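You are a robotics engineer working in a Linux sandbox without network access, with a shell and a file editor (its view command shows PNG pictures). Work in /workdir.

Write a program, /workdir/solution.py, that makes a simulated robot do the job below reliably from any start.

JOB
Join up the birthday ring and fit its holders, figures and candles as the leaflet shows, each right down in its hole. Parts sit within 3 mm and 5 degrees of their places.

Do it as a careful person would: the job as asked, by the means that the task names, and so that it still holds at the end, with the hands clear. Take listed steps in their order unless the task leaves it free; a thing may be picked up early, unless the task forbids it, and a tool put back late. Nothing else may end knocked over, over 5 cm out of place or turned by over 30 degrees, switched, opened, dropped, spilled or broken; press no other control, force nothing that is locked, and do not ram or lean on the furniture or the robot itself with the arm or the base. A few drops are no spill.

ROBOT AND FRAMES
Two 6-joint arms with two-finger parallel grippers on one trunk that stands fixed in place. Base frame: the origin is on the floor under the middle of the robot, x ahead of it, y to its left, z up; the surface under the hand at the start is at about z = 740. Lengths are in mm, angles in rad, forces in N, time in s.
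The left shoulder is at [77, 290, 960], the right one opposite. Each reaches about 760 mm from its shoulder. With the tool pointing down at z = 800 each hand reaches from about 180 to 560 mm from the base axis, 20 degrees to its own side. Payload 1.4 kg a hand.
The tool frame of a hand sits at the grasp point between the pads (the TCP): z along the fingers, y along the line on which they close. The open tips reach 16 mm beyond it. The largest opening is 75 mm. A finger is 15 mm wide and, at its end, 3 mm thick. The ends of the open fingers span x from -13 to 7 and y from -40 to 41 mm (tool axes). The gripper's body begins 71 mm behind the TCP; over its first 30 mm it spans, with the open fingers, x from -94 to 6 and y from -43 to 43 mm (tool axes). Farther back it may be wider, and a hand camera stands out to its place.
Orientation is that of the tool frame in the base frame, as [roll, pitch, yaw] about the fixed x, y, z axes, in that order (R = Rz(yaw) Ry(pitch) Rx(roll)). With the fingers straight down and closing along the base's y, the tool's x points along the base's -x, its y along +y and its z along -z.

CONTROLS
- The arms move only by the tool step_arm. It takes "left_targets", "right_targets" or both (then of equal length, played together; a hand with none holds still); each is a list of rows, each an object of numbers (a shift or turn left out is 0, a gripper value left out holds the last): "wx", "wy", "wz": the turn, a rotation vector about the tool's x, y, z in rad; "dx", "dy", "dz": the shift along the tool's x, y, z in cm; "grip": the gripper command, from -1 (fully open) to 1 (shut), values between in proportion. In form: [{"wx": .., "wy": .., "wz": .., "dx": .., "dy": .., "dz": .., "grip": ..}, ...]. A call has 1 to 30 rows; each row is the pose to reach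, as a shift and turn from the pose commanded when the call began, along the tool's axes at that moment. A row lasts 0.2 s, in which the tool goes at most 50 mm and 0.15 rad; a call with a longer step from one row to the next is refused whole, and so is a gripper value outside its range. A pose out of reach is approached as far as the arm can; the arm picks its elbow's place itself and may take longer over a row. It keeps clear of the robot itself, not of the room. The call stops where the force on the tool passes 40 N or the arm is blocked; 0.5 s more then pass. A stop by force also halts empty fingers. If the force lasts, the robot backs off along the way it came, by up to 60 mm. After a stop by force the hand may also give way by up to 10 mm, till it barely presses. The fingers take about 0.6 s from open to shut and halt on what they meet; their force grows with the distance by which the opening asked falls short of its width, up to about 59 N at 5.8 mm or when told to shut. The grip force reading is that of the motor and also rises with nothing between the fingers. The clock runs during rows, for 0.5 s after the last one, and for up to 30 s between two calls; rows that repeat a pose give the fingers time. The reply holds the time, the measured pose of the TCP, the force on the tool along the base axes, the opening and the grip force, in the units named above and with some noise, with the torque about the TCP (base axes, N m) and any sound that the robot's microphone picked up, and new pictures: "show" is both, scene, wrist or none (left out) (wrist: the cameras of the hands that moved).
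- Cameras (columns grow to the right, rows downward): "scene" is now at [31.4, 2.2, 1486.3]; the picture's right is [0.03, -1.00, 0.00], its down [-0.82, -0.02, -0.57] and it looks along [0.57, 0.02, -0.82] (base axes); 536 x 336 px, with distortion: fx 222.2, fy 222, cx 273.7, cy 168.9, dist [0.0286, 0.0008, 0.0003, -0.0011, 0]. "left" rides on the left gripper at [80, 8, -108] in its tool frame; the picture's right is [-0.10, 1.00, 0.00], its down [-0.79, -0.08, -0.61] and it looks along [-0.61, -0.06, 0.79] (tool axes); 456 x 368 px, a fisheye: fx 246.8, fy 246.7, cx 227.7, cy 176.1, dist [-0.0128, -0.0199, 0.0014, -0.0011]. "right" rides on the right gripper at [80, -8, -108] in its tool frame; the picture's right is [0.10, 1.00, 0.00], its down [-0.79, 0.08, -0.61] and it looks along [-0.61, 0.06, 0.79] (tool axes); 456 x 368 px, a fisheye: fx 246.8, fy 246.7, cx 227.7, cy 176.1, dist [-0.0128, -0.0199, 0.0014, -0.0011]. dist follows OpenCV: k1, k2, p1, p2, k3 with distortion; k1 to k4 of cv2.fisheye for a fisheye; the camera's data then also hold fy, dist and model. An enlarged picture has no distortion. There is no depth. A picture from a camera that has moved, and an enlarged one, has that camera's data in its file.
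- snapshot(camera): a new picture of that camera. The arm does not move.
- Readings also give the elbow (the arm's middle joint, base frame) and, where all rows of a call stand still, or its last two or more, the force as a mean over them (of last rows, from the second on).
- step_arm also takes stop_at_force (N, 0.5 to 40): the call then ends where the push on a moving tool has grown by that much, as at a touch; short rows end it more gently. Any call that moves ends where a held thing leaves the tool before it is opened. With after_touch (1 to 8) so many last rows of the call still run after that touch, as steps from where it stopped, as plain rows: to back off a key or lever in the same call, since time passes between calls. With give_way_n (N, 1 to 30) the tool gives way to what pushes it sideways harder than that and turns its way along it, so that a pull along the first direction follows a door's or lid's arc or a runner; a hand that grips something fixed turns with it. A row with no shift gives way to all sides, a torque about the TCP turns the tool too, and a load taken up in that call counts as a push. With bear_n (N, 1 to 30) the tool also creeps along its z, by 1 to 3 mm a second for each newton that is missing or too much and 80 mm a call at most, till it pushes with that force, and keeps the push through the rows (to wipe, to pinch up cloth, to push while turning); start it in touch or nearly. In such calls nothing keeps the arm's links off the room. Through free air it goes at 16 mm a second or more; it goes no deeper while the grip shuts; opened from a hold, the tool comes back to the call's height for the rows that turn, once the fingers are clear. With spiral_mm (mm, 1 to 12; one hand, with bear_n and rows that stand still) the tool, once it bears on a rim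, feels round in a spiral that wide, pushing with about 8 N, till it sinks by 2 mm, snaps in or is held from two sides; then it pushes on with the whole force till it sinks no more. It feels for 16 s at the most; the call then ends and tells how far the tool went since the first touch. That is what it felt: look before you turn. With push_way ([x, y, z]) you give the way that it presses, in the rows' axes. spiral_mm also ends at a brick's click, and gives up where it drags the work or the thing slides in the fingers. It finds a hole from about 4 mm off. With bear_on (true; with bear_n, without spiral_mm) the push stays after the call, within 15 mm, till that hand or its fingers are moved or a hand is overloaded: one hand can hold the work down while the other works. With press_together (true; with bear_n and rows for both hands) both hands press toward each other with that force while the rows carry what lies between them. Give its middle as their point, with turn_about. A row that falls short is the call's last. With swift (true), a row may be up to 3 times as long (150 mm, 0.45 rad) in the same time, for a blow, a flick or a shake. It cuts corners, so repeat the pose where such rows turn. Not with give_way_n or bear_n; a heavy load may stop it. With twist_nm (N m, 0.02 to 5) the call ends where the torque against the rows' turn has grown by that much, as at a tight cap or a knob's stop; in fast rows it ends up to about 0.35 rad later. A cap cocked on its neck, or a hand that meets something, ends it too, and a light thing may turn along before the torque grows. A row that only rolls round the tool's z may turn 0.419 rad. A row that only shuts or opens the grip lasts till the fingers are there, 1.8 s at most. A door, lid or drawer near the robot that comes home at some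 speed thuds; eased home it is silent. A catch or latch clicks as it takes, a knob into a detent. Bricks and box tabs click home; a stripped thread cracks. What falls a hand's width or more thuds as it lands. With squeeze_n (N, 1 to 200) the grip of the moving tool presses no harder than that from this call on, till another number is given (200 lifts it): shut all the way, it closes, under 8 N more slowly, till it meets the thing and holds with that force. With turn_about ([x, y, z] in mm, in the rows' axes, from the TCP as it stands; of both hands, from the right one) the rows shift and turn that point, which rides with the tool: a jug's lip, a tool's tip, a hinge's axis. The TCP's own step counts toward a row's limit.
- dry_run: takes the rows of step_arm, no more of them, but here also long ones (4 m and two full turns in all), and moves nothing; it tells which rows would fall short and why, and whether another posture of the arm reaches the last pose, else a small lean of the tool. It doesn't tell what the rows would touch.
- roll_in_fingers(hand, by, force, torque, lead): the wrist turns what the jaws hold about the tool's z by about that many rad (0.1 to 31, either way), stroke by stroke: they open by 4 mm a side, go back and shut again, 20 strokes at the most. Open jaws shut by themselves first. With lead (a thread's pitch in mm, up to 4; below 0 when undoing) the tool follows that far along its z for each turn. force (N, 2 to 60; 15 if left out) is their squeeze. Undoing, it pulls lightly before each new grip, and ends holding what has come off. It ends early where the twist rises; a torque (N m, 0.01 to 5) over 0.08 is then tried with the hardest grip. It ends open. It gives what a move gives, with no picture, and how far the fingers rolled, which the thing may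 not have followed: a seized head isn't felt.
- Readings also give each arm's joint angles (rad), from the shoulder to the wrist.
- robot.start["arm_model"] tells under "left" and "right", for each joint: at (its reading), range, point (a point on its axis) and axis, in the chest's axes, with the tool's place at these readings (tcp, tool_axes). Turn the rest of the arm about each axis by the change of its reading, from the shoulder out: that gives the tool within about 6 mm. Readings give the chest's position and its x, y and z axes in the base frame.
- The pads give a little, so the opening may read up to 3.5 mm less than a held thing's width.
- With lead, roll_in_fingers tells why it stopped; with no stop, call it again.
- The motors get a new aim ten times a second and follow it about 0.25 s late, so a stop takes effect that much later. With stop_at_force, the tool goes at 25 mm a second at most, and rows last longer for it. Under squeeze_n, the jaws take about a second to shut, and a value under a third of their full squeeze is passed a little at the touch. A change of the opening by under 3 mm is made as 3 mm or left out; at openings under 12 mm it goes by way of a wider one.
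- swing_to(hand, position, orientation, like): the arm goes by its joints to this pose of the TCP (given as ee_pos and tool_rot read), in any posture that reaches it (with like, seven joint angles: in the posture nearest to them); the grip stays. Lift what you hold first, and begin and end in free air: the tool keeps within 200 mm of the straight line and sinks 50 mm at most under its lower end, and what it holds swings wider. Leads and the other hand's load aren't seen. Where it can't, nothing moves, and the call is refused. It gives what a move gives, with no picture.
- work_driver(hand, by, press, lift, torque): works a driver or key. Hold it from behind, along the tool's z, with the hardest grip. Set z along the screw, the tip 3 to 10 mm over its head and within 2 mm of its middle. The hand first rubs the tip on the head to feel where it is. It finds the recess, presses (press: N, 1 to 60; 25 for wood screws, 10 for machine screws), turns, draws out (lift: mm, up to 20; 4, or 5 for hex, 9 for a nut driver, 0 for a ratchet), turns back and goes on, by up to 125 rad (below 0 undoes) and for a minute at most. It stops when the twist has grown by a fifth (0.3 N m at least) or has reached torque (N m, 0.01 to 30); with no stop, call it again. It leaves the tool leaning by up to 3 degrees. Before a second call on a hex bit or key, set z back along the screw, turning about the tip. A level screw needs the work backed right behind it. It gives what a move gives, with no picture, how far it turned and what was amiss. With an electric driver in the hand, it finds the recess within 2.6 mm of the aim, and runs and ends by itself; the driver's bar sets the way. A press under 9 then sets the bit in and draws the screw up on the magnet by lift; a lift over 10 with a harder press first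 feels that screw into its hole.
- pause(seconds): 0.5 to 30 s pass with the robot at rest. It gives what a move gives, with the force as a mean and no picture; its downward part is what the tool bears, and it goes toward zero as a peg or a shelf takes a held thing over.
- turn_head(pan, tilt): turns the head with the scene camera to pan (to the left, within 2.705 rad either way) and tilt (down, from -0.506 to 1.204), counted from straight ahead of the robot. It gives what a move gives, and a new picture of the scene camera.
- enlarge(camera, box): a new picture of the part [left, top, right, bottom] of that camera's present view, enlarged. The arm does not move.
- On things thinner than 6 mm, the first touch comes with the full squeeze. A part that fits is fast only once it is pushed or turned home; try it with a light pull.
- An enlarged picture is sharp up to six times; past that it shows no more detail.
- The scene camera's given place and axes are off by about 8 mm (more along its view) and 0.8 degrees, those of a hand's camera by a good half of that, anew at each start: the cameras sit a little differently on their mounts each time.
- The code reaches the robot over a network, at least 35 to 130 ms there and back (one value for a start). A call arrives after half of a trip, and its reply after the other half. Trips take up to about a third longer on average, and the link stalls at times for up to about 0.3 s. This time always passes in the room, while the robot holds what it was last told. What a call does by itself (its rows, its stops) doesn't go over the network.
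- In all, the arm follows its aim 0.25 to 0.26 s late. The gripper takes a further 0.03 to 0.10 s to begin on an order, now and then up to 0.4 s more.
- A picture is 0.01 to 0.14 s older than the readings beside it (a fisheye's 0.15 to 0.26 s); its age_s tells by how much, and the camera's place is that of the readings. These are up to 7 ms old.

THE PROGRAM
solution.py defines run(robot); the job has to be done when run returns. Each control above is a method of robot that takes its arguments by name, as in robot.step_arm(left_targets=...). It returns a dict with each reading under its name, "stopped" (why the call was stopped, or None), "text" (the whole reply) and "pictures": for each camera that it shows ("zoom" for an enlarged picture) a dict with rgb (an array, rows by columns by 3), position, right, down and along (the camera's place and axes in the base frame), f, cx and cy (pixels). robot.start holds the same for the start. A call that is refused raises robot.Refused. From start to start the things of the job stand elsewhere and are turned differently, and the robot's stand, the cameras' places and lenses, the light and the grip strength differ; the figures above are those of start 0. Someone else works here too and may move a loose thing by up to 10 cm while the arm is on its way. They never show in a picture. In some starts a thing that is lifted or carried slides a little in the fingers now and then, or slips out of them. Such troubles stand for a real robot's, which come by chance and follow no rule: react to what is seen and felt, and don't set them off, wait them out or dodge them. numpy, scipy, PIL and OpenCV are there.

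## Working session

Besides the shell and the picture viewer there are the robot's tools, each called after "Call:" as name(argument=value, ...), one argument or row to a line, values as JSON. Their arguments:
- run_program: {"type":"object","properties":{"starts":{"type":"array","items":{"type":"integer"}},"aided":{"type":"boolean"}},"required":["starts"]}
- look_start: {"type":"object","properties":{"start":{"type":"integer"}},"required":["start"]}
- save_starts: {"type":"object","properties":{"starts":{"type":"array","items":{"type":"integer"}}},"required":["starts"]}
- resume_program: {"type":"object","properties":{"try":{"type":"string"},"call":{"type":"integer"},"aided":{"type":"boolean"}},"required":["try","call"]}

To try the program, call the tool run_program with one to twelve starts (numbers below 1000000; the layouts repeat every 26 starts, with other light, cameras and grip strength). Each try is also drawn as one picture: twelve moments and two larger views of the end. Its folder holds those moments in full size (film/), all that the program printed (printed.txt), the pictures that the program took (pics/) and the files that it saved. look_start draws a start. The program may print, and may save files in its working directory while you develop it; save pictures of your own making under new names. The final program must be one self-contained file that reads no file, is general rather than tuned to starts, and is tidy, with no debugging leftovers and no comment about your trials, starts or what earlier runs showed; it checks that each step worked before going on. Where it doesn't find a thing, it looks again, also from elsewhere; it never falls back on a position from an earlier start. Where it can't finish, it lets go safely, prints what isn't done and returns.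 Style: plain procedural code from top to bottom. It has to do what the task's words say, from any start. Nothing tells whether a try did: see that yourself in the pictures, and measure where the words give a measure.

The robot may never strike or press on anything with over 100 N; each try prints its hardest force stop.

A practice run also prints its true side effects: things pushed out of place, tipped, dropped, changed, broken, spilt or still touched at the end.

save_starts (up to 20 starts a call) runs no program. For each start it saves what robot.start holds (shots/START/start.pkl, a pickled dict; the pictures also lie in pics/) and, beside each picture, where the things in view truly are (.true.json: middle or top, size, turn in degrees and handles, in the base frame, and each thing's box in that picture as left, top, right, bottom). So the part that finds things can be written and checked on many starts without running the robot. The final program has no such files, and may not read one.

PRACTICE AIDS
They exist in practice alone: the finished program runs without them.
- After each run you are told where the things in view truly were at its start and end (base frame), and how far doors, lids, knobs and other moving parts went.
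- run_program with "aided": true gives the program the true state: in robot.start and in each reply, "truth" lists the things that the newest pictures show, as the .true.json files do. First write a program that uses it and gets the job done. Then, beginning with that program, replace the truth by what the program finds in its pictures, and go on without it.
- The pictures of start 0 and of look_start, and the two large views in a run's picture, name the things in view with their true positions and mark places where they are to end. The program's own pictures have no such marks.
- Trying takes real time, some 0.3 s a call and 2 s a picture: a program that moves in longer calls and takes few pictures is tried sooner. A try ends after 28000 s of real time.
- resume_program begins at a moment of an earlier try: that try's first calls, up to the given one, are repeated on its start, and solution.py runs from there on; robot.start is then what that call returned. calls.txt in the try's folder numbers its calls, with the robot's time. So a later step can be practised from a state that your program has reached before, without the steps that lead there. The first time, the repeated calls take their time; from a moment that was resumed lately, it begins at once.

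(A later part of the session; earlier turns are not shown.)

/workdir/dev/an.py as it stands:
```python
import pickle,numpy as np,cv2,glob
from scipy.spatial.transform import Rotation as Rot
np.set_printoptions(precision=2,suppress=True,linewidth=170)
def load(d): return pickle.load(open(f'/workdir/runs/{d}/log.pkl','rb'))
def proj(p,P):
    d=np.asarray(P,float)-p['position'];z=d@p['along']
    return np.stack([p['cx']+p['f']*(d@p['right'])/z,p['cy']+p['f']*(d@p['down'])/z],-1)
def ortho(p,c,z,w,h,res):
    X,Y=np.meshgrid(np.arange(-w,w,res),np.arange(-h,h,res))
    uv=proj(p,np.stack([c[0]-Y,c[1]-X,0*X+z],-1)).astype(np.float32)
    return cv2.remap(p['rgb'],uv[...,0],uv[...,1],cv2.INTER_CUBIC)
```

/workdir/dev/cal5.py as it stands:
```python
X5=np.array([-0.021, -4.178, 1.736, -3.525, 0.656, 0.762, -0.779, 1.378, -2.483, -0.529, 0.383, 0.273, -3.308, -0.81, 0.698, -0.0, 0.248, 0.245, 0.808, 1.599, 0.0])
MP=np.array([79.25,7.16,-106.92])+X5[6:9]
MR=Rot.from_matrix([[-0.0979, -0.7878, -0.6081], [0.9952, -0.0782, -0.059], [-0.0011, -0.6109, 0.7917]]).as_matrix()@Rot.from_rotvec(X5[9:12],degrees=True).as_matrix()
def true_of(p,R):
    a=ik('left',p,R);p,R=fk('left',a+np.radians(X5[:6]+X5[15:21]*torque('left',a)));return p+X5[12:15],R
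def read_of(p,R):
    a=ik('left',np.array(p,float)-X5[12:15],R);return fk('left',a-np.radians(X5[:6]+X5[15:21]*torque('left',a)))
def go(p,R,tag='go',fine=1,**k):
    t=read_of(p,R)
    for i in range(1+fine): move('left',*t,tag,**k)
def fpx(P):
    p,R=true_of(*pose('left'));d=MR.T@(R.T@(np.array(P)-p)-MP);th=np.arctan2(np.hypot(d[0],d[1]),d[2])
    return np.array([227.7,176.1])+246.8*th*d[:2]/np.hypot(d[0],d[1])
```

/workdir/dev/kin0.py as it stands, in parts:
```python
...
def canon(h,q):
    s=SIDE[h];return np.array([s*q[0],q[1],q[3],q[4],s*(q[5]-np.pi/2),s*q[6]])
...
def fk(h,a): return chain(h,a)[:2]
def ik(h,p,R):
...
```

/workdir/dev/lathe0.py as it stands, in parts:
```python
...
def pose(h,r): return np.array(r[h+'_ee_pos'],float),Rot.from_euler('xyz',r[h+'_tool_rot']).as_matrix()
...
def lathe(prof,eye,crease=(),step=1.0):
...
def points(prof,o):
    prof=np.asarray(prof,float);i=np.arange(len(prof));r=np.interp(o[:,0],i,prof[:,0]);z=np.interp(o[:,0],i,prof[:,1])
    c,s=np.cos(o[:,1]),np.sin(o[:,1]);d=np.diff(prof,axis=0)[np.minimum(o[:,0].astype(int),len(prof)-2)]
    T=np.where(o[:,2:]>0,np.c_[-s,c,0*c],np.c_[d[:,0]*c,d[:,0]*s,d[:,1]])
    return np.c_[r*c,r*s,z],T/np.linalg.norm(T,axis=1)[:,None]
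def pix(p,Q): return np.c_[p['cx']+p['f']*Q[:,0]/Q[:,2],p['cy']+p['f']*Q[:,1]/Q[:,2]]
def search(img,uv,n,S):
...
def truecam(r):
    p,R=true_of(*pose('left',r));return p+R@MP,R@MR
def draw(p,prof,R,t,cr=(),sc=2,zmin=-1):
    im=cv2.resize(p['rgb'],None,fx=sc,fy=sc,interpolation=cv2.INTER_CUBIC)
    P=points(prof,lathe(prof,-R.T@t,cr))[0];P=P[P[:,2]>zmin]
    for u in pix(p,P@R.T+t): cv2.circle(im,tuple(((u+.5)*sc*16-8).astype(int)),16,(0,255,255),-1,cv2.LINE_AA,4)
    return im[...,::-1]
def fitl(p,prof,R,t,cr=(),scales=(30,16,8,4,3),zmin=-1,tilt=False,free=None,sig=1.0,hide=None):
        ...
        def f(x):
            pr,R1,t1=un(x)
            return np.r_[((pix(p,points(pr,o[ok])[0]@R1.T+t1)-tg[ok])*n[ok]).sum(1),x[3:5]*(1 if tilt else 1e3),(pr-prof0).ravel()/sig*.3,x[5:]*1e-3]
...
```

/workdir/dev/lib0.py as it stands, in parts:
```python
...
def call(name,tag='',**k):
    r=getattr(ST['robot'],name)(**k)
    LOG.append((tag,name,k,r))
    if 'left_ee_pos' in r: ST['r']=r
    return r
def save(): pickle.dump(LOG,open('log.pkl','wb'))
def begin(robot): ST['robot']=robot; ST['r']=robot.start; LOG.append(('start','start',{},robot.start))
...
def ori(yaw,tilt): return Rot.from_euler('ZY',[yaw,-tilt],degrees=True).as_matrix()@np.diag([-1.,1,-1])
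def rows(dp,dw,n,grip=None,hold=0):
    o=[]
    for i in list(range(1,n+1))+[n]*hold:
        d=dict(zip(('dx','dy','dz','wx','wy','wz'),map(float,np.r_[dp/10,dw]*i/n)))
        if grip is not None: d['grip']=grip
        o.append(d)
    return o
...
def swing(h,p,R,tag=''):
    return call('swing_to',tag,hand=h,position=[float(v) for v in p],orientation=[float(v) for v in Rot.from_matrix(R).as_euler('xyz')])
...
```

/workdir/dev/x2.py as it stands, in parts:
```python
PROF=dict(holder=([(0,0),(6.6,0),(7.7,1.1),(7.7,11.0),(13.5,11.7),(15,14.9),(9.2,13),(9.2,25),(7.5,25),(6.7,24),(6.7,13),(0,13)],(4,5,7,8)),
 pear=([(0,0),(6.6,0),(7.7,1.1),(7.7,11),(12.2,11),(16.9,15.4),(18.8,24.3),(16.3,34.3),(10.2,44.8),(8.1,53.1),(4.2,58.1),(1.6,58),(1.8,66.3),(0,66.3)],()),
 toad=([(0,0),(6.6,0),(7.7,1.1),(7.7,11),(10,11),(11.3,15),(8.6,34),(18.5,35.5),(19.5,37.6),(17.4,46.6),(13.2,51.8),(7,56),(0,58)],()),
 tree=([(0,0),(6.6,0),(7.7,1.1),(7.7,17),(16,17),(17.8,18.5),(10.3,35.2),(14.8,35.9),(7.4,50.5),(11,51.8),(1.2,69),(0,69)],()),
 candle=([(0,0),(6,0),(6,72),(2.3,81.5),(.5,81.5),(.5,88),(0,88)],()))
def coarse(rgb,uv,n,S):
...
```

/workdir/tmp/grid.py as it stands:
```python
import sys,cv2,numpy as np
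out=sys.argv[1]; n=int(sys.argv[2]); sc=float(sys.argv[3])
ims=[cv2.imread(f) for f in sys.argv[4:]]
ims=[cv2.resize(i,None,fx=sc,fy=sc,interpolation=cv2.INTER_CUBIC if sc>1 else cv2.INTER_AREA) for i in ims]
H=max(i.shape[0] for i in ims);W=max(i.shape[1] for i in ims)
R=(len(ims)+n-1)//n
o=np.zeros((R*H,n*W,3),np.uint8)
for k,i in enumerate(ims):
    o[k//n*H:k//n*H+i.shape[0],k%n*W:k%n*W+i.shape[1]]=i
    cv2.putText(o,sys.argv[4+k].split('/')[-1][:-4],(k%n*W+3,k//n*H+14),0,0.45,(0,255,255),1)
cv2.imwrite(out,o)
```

Call:
run_program(
  starts=[5,31,1,2],
)

```text
start 5: the program ran to its end; ended at 143 s after 92 calls; force stops 0; side effects: none; picture: runs/011_start5/film.png
truly, at the start (base frame, mm): blue ring piece middle [430.0, 205.0, 758.0], turned -90.0 degrees; orange ring piece middle [504.0, 549.0, 758.0], turned 14.0 degrees; pink ring piece middle [270.0, 541.0, 758.0], turned 68.0 degrees; candle holder middle [335.0, 15.0, 760.0], turned -90.0 degrees; birthday candle middle [485.0, 40.0, 792.0], turned -90.0 degrees; candle holder middle [335.0, -60.0, 760.0], turned -90.0 degrees; birthday candle middle [485.0, 0.0, 792.0], turned -90.0 degrees; candle holder middle [335.0, -135.0, 760.0], turned -90.0 degrees; birthday candle middle [485.0, -40.0, 792.0], turned -90.0 degrees; candle holder middle [267.0, 15.0, 760.0], turned -90.0 degrees; birthday candle middle [485.0, -80.0, 792.0], turned -90.0 degrees; candle holder middle [267.0, -60.0, 760.0], turned -90.0 degrees; birthday candle middle [485.0, -120.0, 792.0], turned -90.0 degrees; candle holder middle [267.0, -135.0, 760.0], turned -90.0 degrees; birthday candle middle [485.0, -160.0, 792.0], turned -90.0 degrees; toadstool figure middle [410.0, -60.0, 777.0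], turned -90.0 degrees
truly, at the end (base frame, mm): blue ring piece middle [430.0, 205.0, 758.0], turned -90.0 degrees; orange ring piece middle [504.0, 549.0, 758.0], turned 14.0 degrees; pink ring piece middle [270.0, 541.0, 758.0], turned 68.0 degrees; candle holder middle [335.0, 15.0, 760.0], turned -90.0 degrees; birthday candle middle [485.0, 40.0, 792.0], turned -90.0 degrees; candle holder middle [335.0, -60.0, 760.0], turned -90.0 degrees; birthday candle middle [485.0, 0.0, 792.0], turned -90.0 degrees; candle holder middle [335.0, -135.0, 760.0], turned -90.0 degrees; birthday candle middle [485.0, -40.0, 792.0], turned -90.0 degrees; candle holder middle [267.0, 15.0, 760.0], turned -90.0 degrees; birthday candle middle [485.0, -80.0, 792.0], turned -90.0 degrees; candle holder middle [267.0, -60.0, 760.0], turned -90.0 degrees; birthday candle middle [485.0, -120.0, 792.0], turned -90.0 degrees; candle holder middle [267.0, -135.0, 760.0], turned -90.0 degrees; birthday candle middle [485.0, -160.0, 792.0], turned -90.0 degrees; toadstool figure middle [410.0, -60.0, 777.0], turned -90.0 degrees

start 31: the program ran to its end; ended at 137 s after 92 calls; force stops 0; side effects: none; picture: runs/011_start31/film.png
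truly, at the start (base frame, mm): blue ring piece middle [430.0, 205.0, 758.0], turned -90.0 degrees; orange ring piece middle [504.0, 549.0, 758.0], turned 14.0 degrees; pink ring piece middle [270.0, 541.0, 758.0], turned 68.0 degrees; candle holder middle [335.0, 15.0, 760.0], turned -90.0 degrees; birthday candle middle [485.0, 40.0, 792.0], turned -90.0 degrees; candle holder middle [335.0, -60.0, 760.0], turned -90.0 degrees; birthday candle middle [485.0, 0.0, 792.0], turned -90.0 degrees; candle holder middle [335.0, -135.0, 760.0], turned -90.0 degrees; birthday candle middle [485.0, -40.0, 792.0], turned -90.0 degrees; candle holder middle [267.0, 15.0, 760.0], turned -90.0 degrees; birthday candle middle [485.0, -80.0, 792.0], turned -90.0 degrees; candle holder middle [267.0, -60.0, 760.0], turned -90.0 degrees; birthday candle middle [485.0, -120.0, 792.0], turned -90.0 degrees; candle holder middle [267.0, -135.0, 760.0], turned -90.0 degrees; birthday candle middle [485.0, -160.0, 792.0], turned -90.0 degrees; toadstool figure middle [410.0, -60.0, 777.0], turned -90.0 degrees
truly, at the end (base frame, mm): blue ring piece middle [430.0, 205.0, 758.0], turned -90.0 degrees; orange ring piece middle [504.0, 549.0, 758.0], turned 14.0 degrees; pink ring piece middle [270.0, 541.0, 758.0], turned 68.0 degrees; candle holder middle [335.0, 15.0, 760.0], turned -90.0 degrees; birthday candle middle [485.0, 40.0, 792.0], turned -90.0 degrees; candle holder middle [335.0, -60.0, 760.0], turned -90.0 degrees; birthday candle middle [485.0, 0.0, 792.0], turned -90.0 degrees; candle holder middle [335.0, -135.0, 760.0], turned -90.0 degrees; birthday candle middle [485.0, -40.0, 792.0], turned -90.0 degrees; candle holder middle [267.0, 15.0, 760.0], turned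 -90.0 degrees; birthday candle middle [485.0, -80.0, 792.0], turned -90.0 degrees; candle holder middle [267.0, -60.0, 760.0], turned -90.0 degrees; birthday candle middle [485.0, -120.0, 792.0], turned -90.0 degrees; candle holder middle [267.0, -135.0, 760.0], turned -90.0 degrees; birthday candle middle [485.0, -160.0, 792.0], turned -90.0 degrees; toadstool figure middle [410.0, -60.0, 777.0], turned -90.0 degrees

start 1: the program ran to its end; ended at 134 s after 92 calls; force stops 0; side effects: none; picture: runs/011_start1/film.png
truly, at the start (base frame, mm): blue ring piece middle [427.0, 141.0, 758.0], turned -90.0 degrees; orange ring piece middle [523.0, 467.0, 758.0], turned -24.0 degrees; pink ring piece middle [307.0, 489.0, 758.0], turned -51.0 degrees; candle holder middle [347.0, -68.0, 760.0], turned 65.0 degrees; birthday candle middle [483.0, -24.0, 792.0], turned -90.0 degrees; candle holder middle [320.0, -119.0, 760.0], turned -16.0 degrees; birthday candle middle [483.0, -64.0, 792.0], turned -90.0 degrees; candle holder middle [324.0, -240.0, 760.0], turned 167.0 degrees; birthday candle middle [483.0, -104.0, 792.0], turned -90.0 degrees; candle holder middle [265.0, -50.0, 760.0], turned -90.0 degrees; birthday candle middle [484.0, -144.0, 792.0], turned -90.0 degrees; candle holder middle [265.0, -125.0, 760.0], turned -90.0 degrees; birthday candle middle [484.0, -184.0, 792.0], turned -90.0 degrees; candle holder middle [264.0, -180.0, 760.0], turned 67.0 degrees; birthday candle middle [484.0, -224.0, 792.0], turned -90.0 degrees; toadstool figure middle [440.0, -134.0, 777.0], turned -17.0 degrees
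truly, at the end (base frame, mm): blue ring piece middle [427.0, 141.0, 758.0], turned -90.0 degrees; orange ring piece middle [523.0, 467.0, 758.0], turned -24.0 degrees; pink ring piece middle [307.0, 489.0, 758.0], turned -51.0 degrees; candle holder middle [347.0, -68.0, 760.0], turned 65.0 degrees; birthday candle middle [483.0, -24.0, 792.0], turned -90.0 degrees; candle holder middle [320.0, -119.0, 760.0], turned -16.0 degrees; birthday candle middle [483.0, -64.0, 792.0], turned -90.0 degrees; candle holder middle [324.0, -240.0, 760.0], turned 167.0 degrees; birthday candle middle [483.0, -104.0, 792.0], turned -90.0 degrees; candle holder middle [265.0, -50.0, 760.0], turned -90.0 degrees; birthday candle middle [484.0, -144.0, 792.0], turned -90.0 degrees; candle holder middle [265.0, -125.0, 760.0], turned -90.0 degrees; birthday candle middle [484.0, -184.0, 792.0], turned -90.0 degrees; candle holder middle [264.0, -180.0, 760.0], turned 67.0 degrees; birthday candle middle [484.0, -224.0, 792.0], turned -90.0 degrees; toadstool figure middle [440.0, -134.0, 777.0], turned -17.0 degrees

start 2: the program ran to its end; ended at 142 s after 92 calls; force stops 0; side effects: none; picture: runs/011_start2/film.png
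truly, at the start (base frame, mm): blue ring piece middle [480.0, 255.0, 758.0], turned -90.0 degrees; orange ring piece middle [563.0, 593.0, 758.0], turned -104.0 degrees; pink ring piece middle [318.0, 556.0, 758.0], turned -88.0 degrees; candle holder middle [385.0, 65.0, 760.0], turned -90.0 degrees; birthday candle middle [535.0, 90.0, 792.0], turned -90.0 degrees; candle holder middle [407.0, -8.0, 760.0], turned -3.0 degrees; birthday candle middle [535.0, 50.0, 792.0], turned -90.0 degrees; candle holder middle [412.0, -62.0, 760.0], turned 99.0 degrees; birthday candle middle [535.0, 10.0, 792.0], turned -90.0 degrees; candle holder middle [317.0, 65.0, 760.0], turned -90.0 degrees; birthday candle middle [535.0, -30.0, 792.0], turned -90.0 degrees; candle holder middle [348.0, 2.0, 760.0], turned -156.0 degrees; birthday candle middle [535.0, -70.0, 792.0], turned -90.0 degrees; candle holder middle [334.0, -80.0, 760.0], turned 24.0 degrees; birthday candle middle [535.0, -110.0, 792.0], turned -90.0 degrees; toadstool figure middle [460.0, -10.0, 777.0], turned -90.0 degrees
truly, at the end (base frame, mm): blue ring piece middle [480.0, 255.0, 758.0], turned -90.0 degrees; orange ring piece middle [563.0, 593.0, 758.0], turned -104.0 degrees; pink ring piece middle [318.0, 556.0, 758.0], turned -88.0 degrees; candle holder middle [385.0, 65.0, 760.0], turned -90.0 degrees; birthday candle middle [535.0, 90.0, 792.0], turned -90.0 degrees; candle holder middle [407.0, -8.0, 760.0], turned -3.0 degrees; birthday candle middle [535.0, 50.0, 792.0], turned -90.0 degrees; candle holder middle [412.0, -62.0, 760.0], turned 99.0 degrees; birthday candle middle [535.0, 10.0, 792.0], turned -90.0 degrees; candle holder middle [317.0, 65.0, 760.0], turned -90.0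 degrees; birthday candle middle [535.0, -30.0, 792.0], turned -90.0 degrees; candle holder middle [348.0, 2.0, 760.0], turned -156.0 degrees; birthday candle middle [535.0, -70.0, 792.0], turned -90.0 degrees; candle holder middle [334.0, -80.0, 760.0], turned 24.0 degrees; birthday candle middle [535.0, -110.0, 792.0], turned -90.0 degrees; toadstool figure middle [460.0, -10.0, 777.0], turned -90.0 degrees
```

```bash
ls /workdir/runs | tail -4
```

```text
011_start1
011_start2
011_start31
011_start5
```

```bash
cd /workdir && cat > tmp/fr.py <<'EOF'
import sys;sys.path.insert(0,'/workdir/dev')
from lathe0 import *
for st in (5,31,1,2):
  L=load(f'011_start{st}')
  for h in ('left','right'):
    seg=[];cur=None
    for tag,name,k,r in L:
        if tag=='swing_right': cur=[];seg.append(cur)
        if isinstance(tag,tuple): cur.append((tag[0],np.degrees(tag[1][h]),np.degrees(canon(h,r[h+'_joint angles'])),np.degrees(ik(h,*pose(h,r))),r))
    for s in seg:
        C=np.array([x[1] for x in s]);Q=np.array([x[3] for x in s]);lag=C-Q;d=np.diff(Q,axis=0);m=np.array([x[0]=='m' for x in s])[1:]
        o=[]
        for j in range(6):
            k=(abs(d[:,j])>.25)&m;X=np.c_[np.sign(d[k,j]),np.ones(k.sum())];b=np.linalg.lstsq(X,lag[1:][k,j],rcond=None)[0]
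            o.append('%.2f%+.2f(%.2f)'%(*b,np.std(lag[1:][k,j]-X@b)))
        print(st,h[0],' '.join(o),'creep',np.abs(d[~m]).max(0))
        if st==5 and h=='left' and s is seg[0]:
            keep=np.c_[np.diff(C,axis=0)[:,[0,1,3]],d[:,[0,1,3]],lag[1:,[0,1,3]]]
print(keep[:24])
print(np.array([x[2] for x in s])[:4],Q[:4]);print(s[0][4]['text'])
EOF
python3 tmp/fr.py
```

```text
5 l 0.11-0.04(0.09) 0.25-0.08(0.18) 0.03-0.09(0.26) 0.13+0.10(0.19) 0.19-0.05(0.16) 0.13-0.04(0.08) creep [0.06 0.11 0.08 0.09 0.11 0.1 ]
5 l 0.15-0.01(0.10) 0.45-0.14(0.15) 0.08+0.12(0.20) 0.19-0.12(0.23) 0.19+0.02(0.16) 0.19+0.03(0.12) creep [0.21 0.09 0.17 0.19 0.14 0.03]
5 r 0.10+0.01(0.10) 0.33-0.01(0.11) 0.15-0.00(0.19) 0.24-0.03(0.16) 0.23+0.00(0.10) 0.16+0.05(0.15) creep [0.05 0.12 0.12 0.22 0.1  0.09]
5 r 0.08-0.03(0.12) 0.35-0.00(0.12) 0.14-0.01(0.16) 0.02+0.02(0.25) 0.15-0.05(0.17) 0.10-0.02(0.15) creep [0.12 0.08 0.06 0.13 0.02 0.04]
31 l 0.14+0.03(0.09) 0.33+0.02(0.11) 0.11-0.07(0.16) 0.15+0.04(0.19) 0.27+0.06(0.09) 0.15+0.03(0.15) creep [0.01 0.11 0.11 0.12 0.06 0.1 ]
31 l 0.14+0.02(0.07) 0.39-0.02(0.10) 0.09-0.01(0.22) 0.23-0.16(0.25) 0.14+0.07(0.18) 0.14+0.00(0.15) creep [0.04 0.07 0.09 0.14 0.14 0.07]
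31 r 0.15+0.02(0.12) 0.23-0.01(0.13) 0.12-0.01(0.15) 0.23+0.04(0.17) 0.20+0.02(0.16) 0.16+0.05(0.12) creep [0.01 0.09 0.08 0.1  0.06 0.01]
31 r 0.13-0.03(0.12) 0.35-0.03(0.14) 0.20-0.11(0.18) 0.12+0.08(0.15) 0.14+0.01(0.19) 0.13+0.00(0.12) creep [0.04 0.05 0.1  0.05 0.07 0.03]
1 l 0.13-0.03(0.08) 0.36-0.16(0.26) 0.11-0.09(0.29) 0.18+0.09(0.20) 0.16+0.04(0.09) 0.20+0.02(0.12) creep [0.07 0.05 0.11 0.07 0.12 0.1 ]
1 l 0.12-0.01(0.09) 0.41-0.03(0.16) 0.10+0.02(0.24) 0.19-0.06(0.20) 0.21+0.03(0.21) 0.16+0.01(0.12) creep [0.07 0.05 0.1  0.11 0.15 0.05]
1 r 0.09-0.02(0.11) 0.24+0.04(0.13) 0.11-0.05(0.18) 0.18+0.01(0.17) 0.27-0.03(0.13) 0.16+0.00(0.15) creep [0.03 0.13 0.13 0.12 0.04 0.1 ]
1 r 0.12+0.01(0.13) 0.39-0.02(0.17) 0.14-0.02(0.27) 0.11+0.02(0.23) 0.19-0.00(0.18) 0.13+0.01(0.13) creep [0.14 0.07 0.12 0.1  0.08 0.05]
2 l 0.08-0.04(0.08) 0.37-0.08(0.10) 0.11-0.07(0.17) 0.27+0.08(0.18) 0.26-0.02(0.10) 0.19-0.03(0.13) creep [0.02 0.03 0.06 0.04 0.01 0.12]
2 l 0.10-0.01(0.07) 0.42-0.01(0.13) 0.12-0.02(0.22) 0.25-0.13(0.28) 0.19+0.04(0.16) 0.18+0.02(0.11) creep [0.05 0.1  0.18 0.2  0.14 0.17]
2 r 0.15+0.03(0.08) 0.31+0.04(0.13) 0.21-0.13(0.14) 0.21+0.01(0.17) 0.26-0.02(0.13) 0.16+0.01(0.15) creep [0.12 0.03 0.06 0.11 0.12 0.1 ]
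2 r 0.73-1.75(0.46) 0.96+0.66(0.80) -0.10+0.47(0.85) -0.33-0.61(2.28) -0.43+4.72(1.53) -0.20-1.31(0.72) creep [0.02 0.07 0.1  0.14 0.07 0.11]
[[-0.51  0.87 -0.14 -0.5   1.03  0.4  -0.04  0.3   0.09]
 [ 0.65  0.31 -0.31  0.46  0.59  0.08  0.14  0.02 -0.3 ]
 [-0.28  0.02 -0.26  0.09 -0.   -0.45 -0.22  0.04 -0.11]
 [-2.04 -1.98 -0.25 -2.03 -1.54 -0.34 -0.23 -0.41 -0.03]
 [ 0.    0.    0.   -0.06  0.05  0.09 -0.17 -0.46 -0.12]
 [ 0.    0.    0.   -0.   -0.03  0.01 -0.17 -0.44 -0.12]
 [-0.68 -1.48  0.66 -0.72 -1.37  0.39 -0.12 -0.55  0.14]
 [ 0.55 -0.11 -0.67  0.32 -0.18 -0.26  0.1  -0.47 -0.26]
 [ 0.2  -0.26 -0.2   0.08 -0.41 -0.2   0.23 -0.32 -0.26]
 [-0.33  0.73 -0.16 -0.08  0.55 -0.04 -0.02 -0.15 -0.39]
 [ 1.49 -0.77 -1.28  1.35 -0.7  -1.73  0.12 -0.22  0.06]
 [ 0.12  0.48 -0.19  0.    0.26 -0.06  0.24  0.   -0.06]
 [ 0.28  0.16  0.16  0.33  0.06  0.06  0.19  0.1   0.03]
 [ 0.51  1.04  1.57  0.53  0.91  1.21  0.17  0.23  0.39]
 [-0.94 -0.32  1.02 -0.57 -0.08  1.08 -0.19 -0.02  0.33]
 [ 0.    0.    0.    0.    0.02  0.03 -0.2  -0.04  0.3 ]
 [ 0.    0.    0.   -0.01  0.02  0.04 -0.19 -0.06  0.26]
 [-0.42  0.68 -0.2  -0.44  0.18  0.02 -0.17  0.45  0.05]
 [ 0.15 -0.03  0.24  0.03 -0.01  0.02 -0.04  0.42  0.27]
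 [ 0.35 -0.47 -3.    0.19  0.03 -2.73  0.12 -0.08  0.01]
 [ 1.08  0.7  -0.64  1.03  0.13 -0.86  0.17  0.49  0.23]
 [-0.65 -0.44  0.1  -0.31 -0.11  0.16 -0.18  0.15  0.16]
 [-0.27 -0.2   0.02 -0.47 -0.01  0.16  0.02 -0.03  0.03]
 [-1.63 -2.47  1.43 -1.46 -2.06  1.21 -0.14 -0.44  0.26]]
[[ -4.18  18.11 104.62  24.29  -8.18  -3.21]
 [ -5.1   18.68 103.48  25.73 -10.47  -3.21]
 [ -5.21  19.02 102.9   26.3  -10.42  -2.69]
 [ -5.1   19.08 102.79  26.41 -10.42  -2.81]] [[ -4.18  18.05 104.64  24.31  -8.19  -3.2 ]
 [ -5.09  18.64 103.49  25.73 -10.37  -3.15]
 [ -5.19  19.01 102.87  26.26 -10.39  -2.76]
 [ -5.16  19.18 102.64  26.56 -10.42  -2.84]]
t: 75.0
left_ee_pos: [469.1, 37.3, 882.3]
left_tool_rot: [-3.091, 0.566, 2.651]
left_contact_force: [0.1, -0.5, 0.9]
left_ft_torque: [0.0, 0.02, 0.03]
left_width: 75.0
left_grasp_force: 0.0
left_joint angles: [0.562, 0.536, 0.0, 1.592, 0.449, 1.559, 0.059]
left_elbow: [191.1, 217.9, 1187.0]
right_ee_pos: [494.1, -310.4, 904.9]
right_tool_rot: [3.035, 0.583, 3.135]
right_contact_force: [-1.3, 8.9, 0.7]
right_ft_torque: [-0.08, 0.02, -0.19]
right_width: 74.2
right_grasp_force: 0.1
right_joint angles: [-0.073, 0.316, 0.0, 1.826, 0.424, 1.428, -0.056]
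right_elbow: [161.9, -307.0, 1211.0]
left joints allow a turn about the tool's z of: [2.094, -1.92]
right joints allow a turn about the tool's z of: [2.094, -1.92]
chest position: [-0.0, -0.0, 960.1]
chest axes: [[1.0, 0.0, 0.0001], [0.0, 1.0, -0.0002], [-0.0001, 0.0002, 1.0]]
head pan, tilt: [0.257, 1.119]
```

```bash
cd /workdir && ls runs/011_start2/film; rm -f tmp/a.png; python3 tmp/grid.py tmp/a.png 2 1 $(ls runs/011_start2/film/*.png | tail -2) runs/006_start2/pics/003_scene.png runs/006_start8/pics/003_scene.png
```

```text
00_0s.png
01_15s.png
02_27s.png
03_38s.png
04_49s.png
05_61s.png
06_72s.png
07_86s.png
08_98s.png
09_110s.png
10_128s.png
11_142s.png
```

View /workdir/tmp/a.png

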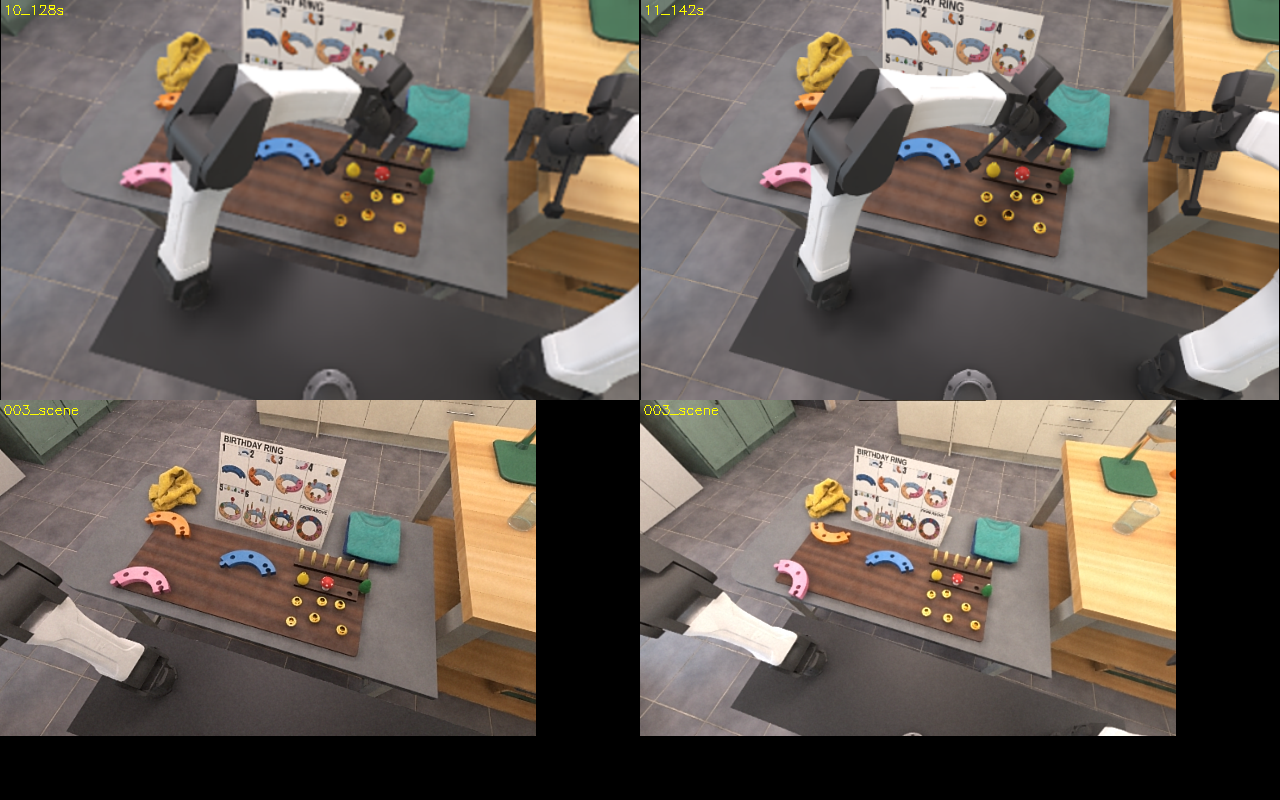

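```bash
cd /workdir
cat > tmp/run.py <<'EOF'
def run(robot):
    begin(robot);rng=np.random.default_rng(1)
    PP=([430,200,880],ori(-15,15),[470,-170,900],ori(15,25))
    for mode in ('slow','lin','dither','dither2'):
        C={'left':(np.array(PP[0],float),PP[1]),'right':(np.array(PP[2],float),PP[3])}
        for h in C: swing(h,*C[h],'swing_'+h)
        A0={h:ik(h,*C[h]) for h in C};A=dict(A0)
        for i in range(32):
            k={};amp=[2,1.2,.8,.4][i%4]
            for h in C:
                a0=A[h];A[h]=(A0[h] if i%4==0 else A[h])+np.radians(rng.uniform(-amp,amp,6));p0,R0=C[h];C[h]=fk(h,A[h])
                if mode=='slow': path=[a0+(A[h]-a0)*(1-np.cos(np.pi*s))/2 for s in np.arange(1,13)/12]
                elif mode=='lin': path=[a0+(A[h]-a0)*s for s in np.arange(1,7)/6]
                else:
                    F=np.radians([.2,.5,.4,.4,.3,.3])*np.array([1,1,-1,1,1,1])
                    path=[a0+(A[h]-a0)*s for s in np.arange(1,4)/3]
                    if mode=='dither': path+=[A[h]+F*(-1)**n*g for n,g in enumerate(np.linspace(2,.4,12))]+[A[h]]
                    else: path+=[A[h]+F*(-1)**(n//2)*g for n,g in enumerate(np.linspace(1.6,.4,20))]+[A[h]]
                k[h+'_targets']=[rows(R0.T@(p-p0),Rot.from_matrix(R0.T@R).as_rotvec(),1)[0] for p,R in (fk(h,a) for a in path)]
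            call('step_arm',('m',{h:A[h].copy() for h in A}),**k)
    save()
EOF
(cat dev/lib0.py dev/kin0.py tmp/run.py) > solution.py
cat > tmp/fr.py <<'EOF'
import sys;sys.path.insert(0,'/workdir/dev')
from lathe0 import *
L=load(sys.argv[1])
for h in ('left','right'):
    seg=[];cur=None
    for tag,name,k,r in L:
        if tag=='swing_right': cur=[];seg.append(cur)
        if isinstance(tag,tuple): cur.append((tag[0],np.degrees(tag[1][h]),np.degrees(canon(h,r[h+'_joint angles'])),np.degrees(ik(h,*pose(h,r))),r))
    for s in seg:
        C=np.array([x[1] for x in s]);Q=np.array([x[3] for x in s]);lag=C-Q;d=np.diff(Q,axis=0);m=np.array([x[0]=='m' for x in s])[1:]
        o=[]
        for j in range(6):
            k=(abs(d[:,j])>.15)&m;X=np.c_[np.sign(d[k,j]),np.ones(k.sum())];b=np.linalg.lstsq(X,lag[1:][k,j],rcond=None)[0]
            o.append('%.2f%+.2f(%.2f)'%(*b,np.std(lag[1:][k,j]-X@b)))
        E=np.array([fk(h,np.radians(c))[0]-fk(h,np.radians(q))[0] for c,q in zip(C,Q)])
        print(h[0],' '.join(o),'xyz std',E.std(0))
EOF
```

```text
(no output)
```

Call:
run_program(
  starts=[1],
)

```text
start 1: the program ran to its end; ended at 452 s after 136 calls; force stops 0; side effects: none; picture: runs/012_start1/film.png
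truly, at the start (base frame, mm): blue ring piece middle [427.0, 141.0, 758.0], turned -90.0 degrees; orange ring piece middle [523.0, 467.0, 758.0], turned -24.0 degrees; pink ring piece middle [307.0, 489.0, 758.0], turned -51.0 degrees; candle holder middle [347.0, -68.0, 760.0], turned 65.0 degrees; birthday candle middle [483.0, -24.0, 792.0], turned -90.0 degrees; candle holder middle [320.0, -119.0, 760.0], turned -16.0 degrees; birthday candle middle [483.0, -64.0, 792.0], turned -90.0 degrees; candle holder middle [324.0, -240.0, 760.0], turned 167.0 degrees; birthday candle middle [483.0, -104.0, 792.0], turned -90.0 degrees; candle holder middle [265.0, -50.0, 760.0], turned -90.0 degrees; birthday candle middle [484.0, -144.0, 792.0], turned -90.0 degrees; candle holder middle [265.0, -125.0, 760.0], turned -90.0 degrees; birthday candle middle [484.0, -184.0, 792.0], turned -90.0 degrees; candle holder middle [264.0, -180.0, 760.0], turned 67.0 degrees; birthday candle middle [484.0, -224.0, 792.0], turned -90.0 degrees; toadstool figure middle [440.0, -134.0, 777.0], turned -17.0 degrees
truly, at the end (base frame, mm): blue ring piece middle [427.0, 141.0, 758.0], turned -90.0 degrees; orange ring piece middle [523.0, 467.0, 758.0], turned -24.0 degrees; pink ring piece middle [307.0, 489.0, 758.0], turned -51.0 degrees; candle holder middle [347.0, -68.0, 760.0], turned 65.0 degrees; birthday candle middle [483.0, -24.0, 792.0], turned -90.0 degrees; candle holder middle [320.0, -119.0, 760.0], turned -16.0 degrees; birthday candle middle [483.0, -64.0, 792.0], turned -90.0 degrees; candle holder middle [324.0, -240.0, 760.0], turned 167.0 degrees; birthday candle middle [483.0, -104.0, 792.0], turned -90.0 degrees; candle holder middle [265.0, -50.0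, 760.0], turned -90.0 degrees; birthday candle middle [484.0, -144.0, 792.0], turned -90.0 degrees; candle holder middle [265.0, -125.0, 760.0], turned -90.0 degrees; birthday candle middle [484.0, -184.0, 792.0], turned -90.0 degrees; candle holder middle [264.0, -180.0, 760.0], turned 67.0 degrees; birthday candle middle [484.0, -224.0, 792.0], turned -90.0 degrees; toadstool figure middle [440.0, -134.0, 777.0], turned -17.0 degrees
```

```bash
cd /workdir; python3 tmp/fr.py 012_start1
```

```text
l 0.16-0.00(0.08) 0.28-0.12(0.10) 0.04+0.01(0.20) 0.13+0.03(0.21) 0.19-0.04(0.25) 0.12-0.03(0.14) xyz std [0.89 0.92 1.72]
l 0.11+0.01(0.10) 0.28-0.06(0.23) 0.02-0.02(0.21) 0.18-0.03(0.21) 0.16+0.05(0.10) 0.17-0.00(0.12) xyz std [1.09 1.1  1.86]
l 0.01-0.01(0.05) -0.01-0.06(0.11) -0.02-0.01(0.16) 0.03-0.05(0.17) -0.02+0.03(0.11) -0.02+0.01(0.10) xyz std [0.41 0.33 0.53]
l -0.02-0.03(0.07) -0.01-0.08(0.10) -0.00+0.06(0.16) -0.03-0.06(0.13) -0.00+0.03(0.11) 0.01-0.00(0.09) xyz std [0.46 0.37 0.58]
r 0.11-0.01(0.08) 0.33-0.06(0.19) 0.07-0.01(0.16) 0.07-0.02(0.17) 0.16-0.06(0.13) 0.17-0.02(0.16) xyz std [0.76 1.05 2.2 ]
r 0.12+0.01(0.10) 0.27-0.08(0.21) 0.07-0.01(0.21) 0.05-0.04(0.21) 0.17-0.07(0.13) 0.09+0.00(0.14) xyz std [1.28 1.07 2.23]
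r -0.00-0.01(0.07) -0.03-0.01(0.11) -0.08-0.09(0.14) 0.01-0.05(0.14) -0.00-0.06(0.08) 0.01-0.04(0.12) xyz std [0.4  0.41 0.61]
r 0.00+0.01(0.06) -0.01-0.08(0.07) -0.03-0.08(0.15) 0.00+0.06(0.14) -0.04-0.01(0.09) -0.00+0.00(0.08) xyz std [0.54 0.44 0.51]
```

```bash
cd /workdir
cat > tmp/fr2.py <<'EOF'
import sys;sys.path.insert(0,'/workdir/dev')
from lathe0 import *
L=load('012_start1')
for h in ('left','right'):
    seg=[];cur=None
    for tag,name,k,r in L:
        if tag=='swing_right': cur=[];seg.append(cur)
        if isinstance(tag,tuple): cur.append((tag[1][h],pose(h,r),r['t'],r[h+'_contact_force']))
    for s in seg[:3]:
        C=np.array([x[0] for x in s])
        def f(x):
            q=C[0].copy();o=[]
            for c,(_,(p,R),_,_) in zip(C,s):
                q=np.clip(q,c-np.radians(x[:6]),c+np.radians(x[:6]));p1,R1=fk(h,q);o.append(np.r_[p1-p-x[6:9],np.degrees(Rot.from_matrix(R1@R.T).as_rotvec())-x[9:]])
            return np.array(o)[2:]
        x=least_squares(lambda x:(f(x)*[1,1,1,2,2,2]).ravel(),np.r_[[.2]*6,[0]*6]).x
        print(h,x,f(x).std(0),np.diff([a[2] for a in s]).mean(),'F std',np.std([a[3] for a in s],0))
EOF
python3 tmp/fr2.py
```

```text
left [ 0.14  0.29  0.06  0.12  0.15  0.14  0.01  0.05  0.74 -0.02 -0.08  0.06] [0.75 0.5  0.75 0.16 0.17 0.16] 2.9741935483870967 F std [1.05 0.5  0.54]
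left [ 0.11  0.29  0.07  0.12  0.23  0.17  0.37 -0.29  0.12 -0.07 -0.05  0.01] [0.77 0.64 1.07 0.11 0.23 0.13] 1.7838709677419358 F std [1.31 0.64 0.63]
left [-0.    0.01  0.01 -0.    0.   -0.    0.27 -0.33  0.35 -0.09 -0.09 -0.04] [0.38 0.32 0.52 0.1  0.09 0.11] 3.774193548387098 F std [0.93 0.54 0.46]
right [ 0.11  0.32  0.08  0.08  0.15  0.22  0.07  0.17  0.73  0.09 -0.07  0.03] [0.47 0.56 0.83 0.11 0.17 0.16] 2.9741935483870967 F std [0.94 0.53 0.62]
right [ 0.14  0.35  0.17  0.11  0.29  0.12  0.16  0.39  0.76  0.11 -0.11  0.05] [0.73 0.69 0.84 0.12 0.17 0.14] 1.7838709677419358 F std [1.26 0.6  0.7 ]
right [ 0.02 -0.    0.    0.01  0.09  0.01  0.6   0.14  0.49  0.08 -0.1   0.04] [0.41 0.41 0.62 0.1  0.11 0.1 ] 3.774193548387098 F std [0.77 0.48 0.59]
```

```bash
cd /workdir; cat > tmp/prof.py <<'EOF'
import sys;sys.path.insert(0,'/workdir/dev')
from lathe0 import *
def zoom(*a): pass
exec(open('/workdir/dev/x2.py').read())
L=load('010_start5');V=pickle.load(open('/workdir/tmp/V.pkl','rb'))
W={k:[] for k in PROF}
P0=dict(holder=[333.9,18.5,748.3],pear=[410.5,17.7,748.5],toad=[406.8,-54.4,748.8],tree=[426.1,-196.2,740.5],candle=[484,43,748])
for tag,name,k,r in L:
    if 'left_ee_pos' in r: last=r
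    if name=='enlarge':
        if tag in PROF: cur=tag;W[cur].append((r['pictures']['zoom'],truecam(last),P0[cur],0))
        if tag=='before': W[cur].append((r['pictures']['zoom'],truecam(last),P0[cur],0));z0=pose('left',last)[0]
        if tag.startswith('held'): W[cur].append((r['pictures']['zoom'],truecam(last),P0[cur]+pose('left',last)[0]-z0,1))
for k in W: W[k].append((V[k][0],V[k][1],P0[k],0))
peg=[(0,0),(6.6,0),(7.7,1.2),(7.7,11.5)]
PR=dict(holder=(peg+[(13.5,11.5),(15,14.9),(9.2,13),(9.2,25),(7.5,25),(6.7,24),(6.7,13),(0,13)],(4,5,7,8)),
 pear=(peg+[(11.5,11.5),(16.9,15.4),(18.8,24.3),(16.3,34.3),(10.2,44.8),(8.1,53.1),(4.2,58.1),(1.6,58),(1.7,66.3),(0,66.3)],()),
 toad=(peg+[(10,11.5),(11.3,15),(8.6,34),(18.5,35.5),(19.5,37.6),(17.4,46.6),(12,53.5),(5,57.5),(0,58)],()),
 tree=(peg+[(9.5,11.5),(9.5,17),(17.3,17),(17.8,19),(9.5,35.2),(14.5,35.2),(14.8,36.9),(6.8,51),(10.8,51),(11,52.5),(1.2,69),(0,69)],()),
 candle=([(0,0),(5,0),(6,1.5),(6,72),(2.3,81.5),(.5,81.5),(.5,88),(0,88)],()))
rowsim=[];out={}
for kind,(pr,cr) in PR.items():
    pr0=np.array(pr,float);pr=pr0.copy();views=[]
    for p,(c,Rc),P,held in W[kind]:
        R=Rc.T;t=Rc.T@(np.array(P)-c);zm=13.5 if (kind in('pear','toad','candle') and not held) else -1
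        if kind=='candle' and zm>0: zm=20
        Q,T=points(pr,lathe(pr,-R.T@t,cr));T=T[Q[:,2]>zm];Q=Q[Q[:,2]>zm];uv=pix(p,Q@R.T+t);tt=pix(p,(Q+.1*T)@R.T+t)-uv
        d,s=coarse(p['rgb'],uv,np.c_[-tt[:,1],tt[:,0]],70);t=t+np.r_[d,0]*t[2]/p['f']
        im=p['rgb'].astype(int);hide=cv2.dilate(cv2.erode((((im.max(2)-im.min(2))<14)&(im.max(2)<100)).astype(np.uint8),np.ones((3,3))),np.ones((13,13)))>0
        hide=hide&bool(held)
        _,R,t,e=fitl(p,pr,R,t,cr,(8,5,4),zmin=zm,hide=hide,tilt=kind!='candle')
        views.append([p,R,t,zm,hide,cv2.GaussianBlur(p['rgb'].astype(np.float32),(0,0),0.7)])
    free=np.ones_like(pr);free[[0,-1],0]=0;free[:2,1]=0
    for j in {'holder':[5],'toad':[8],'candle':[2,3],'pear':[2,3],'tree':[2,3]}[kind]: free[j,0]=0
    for S in (8,6,4,3,3,2):
        D=[]
        for p,R,t,zm,hide,img in views:
            o=lathe(pr,-R.T@t,cr,0.5);P,T=points(pr,o);k=P[:,2]>zm;o,P,T=o[k],P[k],T[k]
            uv=pix(p,P@R.T+t);tt=pix(p,(P+.1*T)@R.T+t)-uv;tt/=np.linalg.norm(tt,axis=1)[:,None];n=np.c_[-tt[:,1],tt[:,0]]
            d,w=search(img,uv,n,S*p['f']/900+1);ok=(w>6)&(uv.min(1)>3)&(uv.max(1)<452)&~hide[np.clip(uv[:,1],0,455).astype(int),np.clip(uv[:,0],0,455).astype(int)]
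            D.append((o[ok],(uv+d[:,None]*n)[ok],n[ok]))
        nv=len(views)
        def un(x): return pr+x[5*nv:].reshape(-1,2)*free,[(v[1]@Rot.from_rotvec([x[5*i+3],x[5*i+4],0]).as_matrix(),v[2]+x[5*i:5*i+3]) for i,v in enumerate(views)]
        def f(x):
            q,ps=un(x)
            return np.r_[np.concatenate([((pix(v[0],points(q,o)[0]@R.T+t)-tg)*n).sum(1) for v,(R,t),(o,tg,n) in zip(views,ps,D)]),x[:5*nv].reshape(-1,5)[:,3:].ravel()*(30 if kind!='candle' else 3000),x*1e-3]
        def g(x):
            r=f(x);return np.r_[np.sign(r)*np.sqrt(np.log1p((r/.5)**2))*.5,(un(x)[0]-pr0).ravel()*.7]
        x=least_squares(g,np.zeros(5*nv+pr.size),max_nfev=15).x;pr,ps=un(x)
        for v,(R,t) in zip(views,ps): v[1],v[2]=R,t
    print(kind,np.median(abs(f(x*0))),np.round(pr,2).tolist())
    for v,(p,(c,Rc),P,held) in zip(views,W[kind]): print('   ',c+Rc@v[2],(Rc@v[1])[:,2])
    rowsim.append(np.vstack([draw(views[i][0],pr,views[i][1],views[i][2],cr,1) for i in (0,2)]))
cv2.imwrite('/workdir/tmp/a.png',cv2.resize(np.hstack(rowsim),None,fx=.8,fy=.8,interpolation=cv2.INTER_AREA))
EOF
time python3 tmp/prof.py
```

```text
holder 0.12088657309613486 [[0.0, 0.0], [6.44, 0.0], [7.61, 1.17], [7.64, 11.5], [13.48, 11.97], [15.0, 15.0], [9.11, 13.0], [9.23, 25.08], [7.57, 25.08], [7.57, 25.11], [6.7, 13.0], [0.0, 13.0]]
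    [333.7   18.76 748.36] [0.01 0.01 1.  ]
    [335.41  18.37 750.28] [0.   0.01 1.  ]
    [332.72  22.25 791.61] [ 0.   -0.02  1.  ]
    [334.79  19.11 749.49] [0.01 0.01 1.  ]
pear 0.1183256287691144 [[0.0, 0.0], [6.6, 0.0], [7.7, 1.2], [7.7, 11.5], [10.3, 9.79], [16.69, 15.78], [18.68, 24.75], [16.27, 34.76], [10.13, 45.11], [8.07, 53.13], [4.21, 58.07], [1.56, 58.01], [1.86, 66.22], [0.0, 66.49]]
    [409.01  18.98 748.47] [0.01 0.   1.  ]
    [409.67  15.28 749.68] [-0.03  0.04  1.  ]
    [403.3   21.89 786.03] [0.07 0.02 1.  ]
    [408.19  18.52 748.39] [0.01 0.   1.  ]
toad 0.11601944204190948 [[0.0, 0.0], [7.59, 0.0], [7.65, 1.22], [7.69, 11.5], [11.0, 10.75], [11.54, 14.56], [8.49, 33.98], [17.9, 36.69], [19.5, 38.78], [18.3, 46.27], [13.03, 53.8], [5.64, 57.08], [0.0, 58.0]]
    [406.98 -54.57 747.06] [0.01 0.   1.  ]
    [407.65 -54.79 748.24] [ 0.02 -0.01  1.  ]
    [408.24 -55.28 786.75] [-0.05  0.04  1.  ]
    [408.57 -53.59 748.26] [ 0.02 -0.    1.  ]
tree 0.12126177107938135 [[0.0, 0.0], [7.72, 0.0], [7.7, 1.22], [7.7, 11.5], [10.0, 10.76], [10.21, 16.98], [18.08, 18.87], [18.12, 21.67], [11.11, 35.99], [15.06, 36.04], [15.12, 38.86], [7.31, 51.68], [11.03, 52.22], [11.03, 55.05], [0.95, 71.44], [0.0, 69.0]]
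    [ 428.24 -198.62  735.53] [ 0.02 -0.01  1.  ]
    [ 430.44 -198.45  735.36] [ 0.02 -0.01  1.  ]
    [ 427.28 -196.21  773.2 ] [ 0.01 -0.04  1.  ]
    [ 429.   -198.05  735.22] [ 0.02 -0.01  1.  ]
candle 0.1493964302185438 [[0.0, 0.0], [5.68, 0.0], [6.0, 0.57], [6.0, 73.28], [1.97, 82.42], [0.59, 81.5], [0.65, 87.15], [0.0, 88.0]]
    [481.37  45.93 745.58] [0. 0. 1.]
    [482.42  43.82 745.85] [0. 0. 1.]
    [481.8   48.01 785.38] [0. 0. 1.]
    [481.18  43.03 745.68] [0. 0. 1.]
real	0m21.895s
user	0m37.194s
sys	0m0.398s
```

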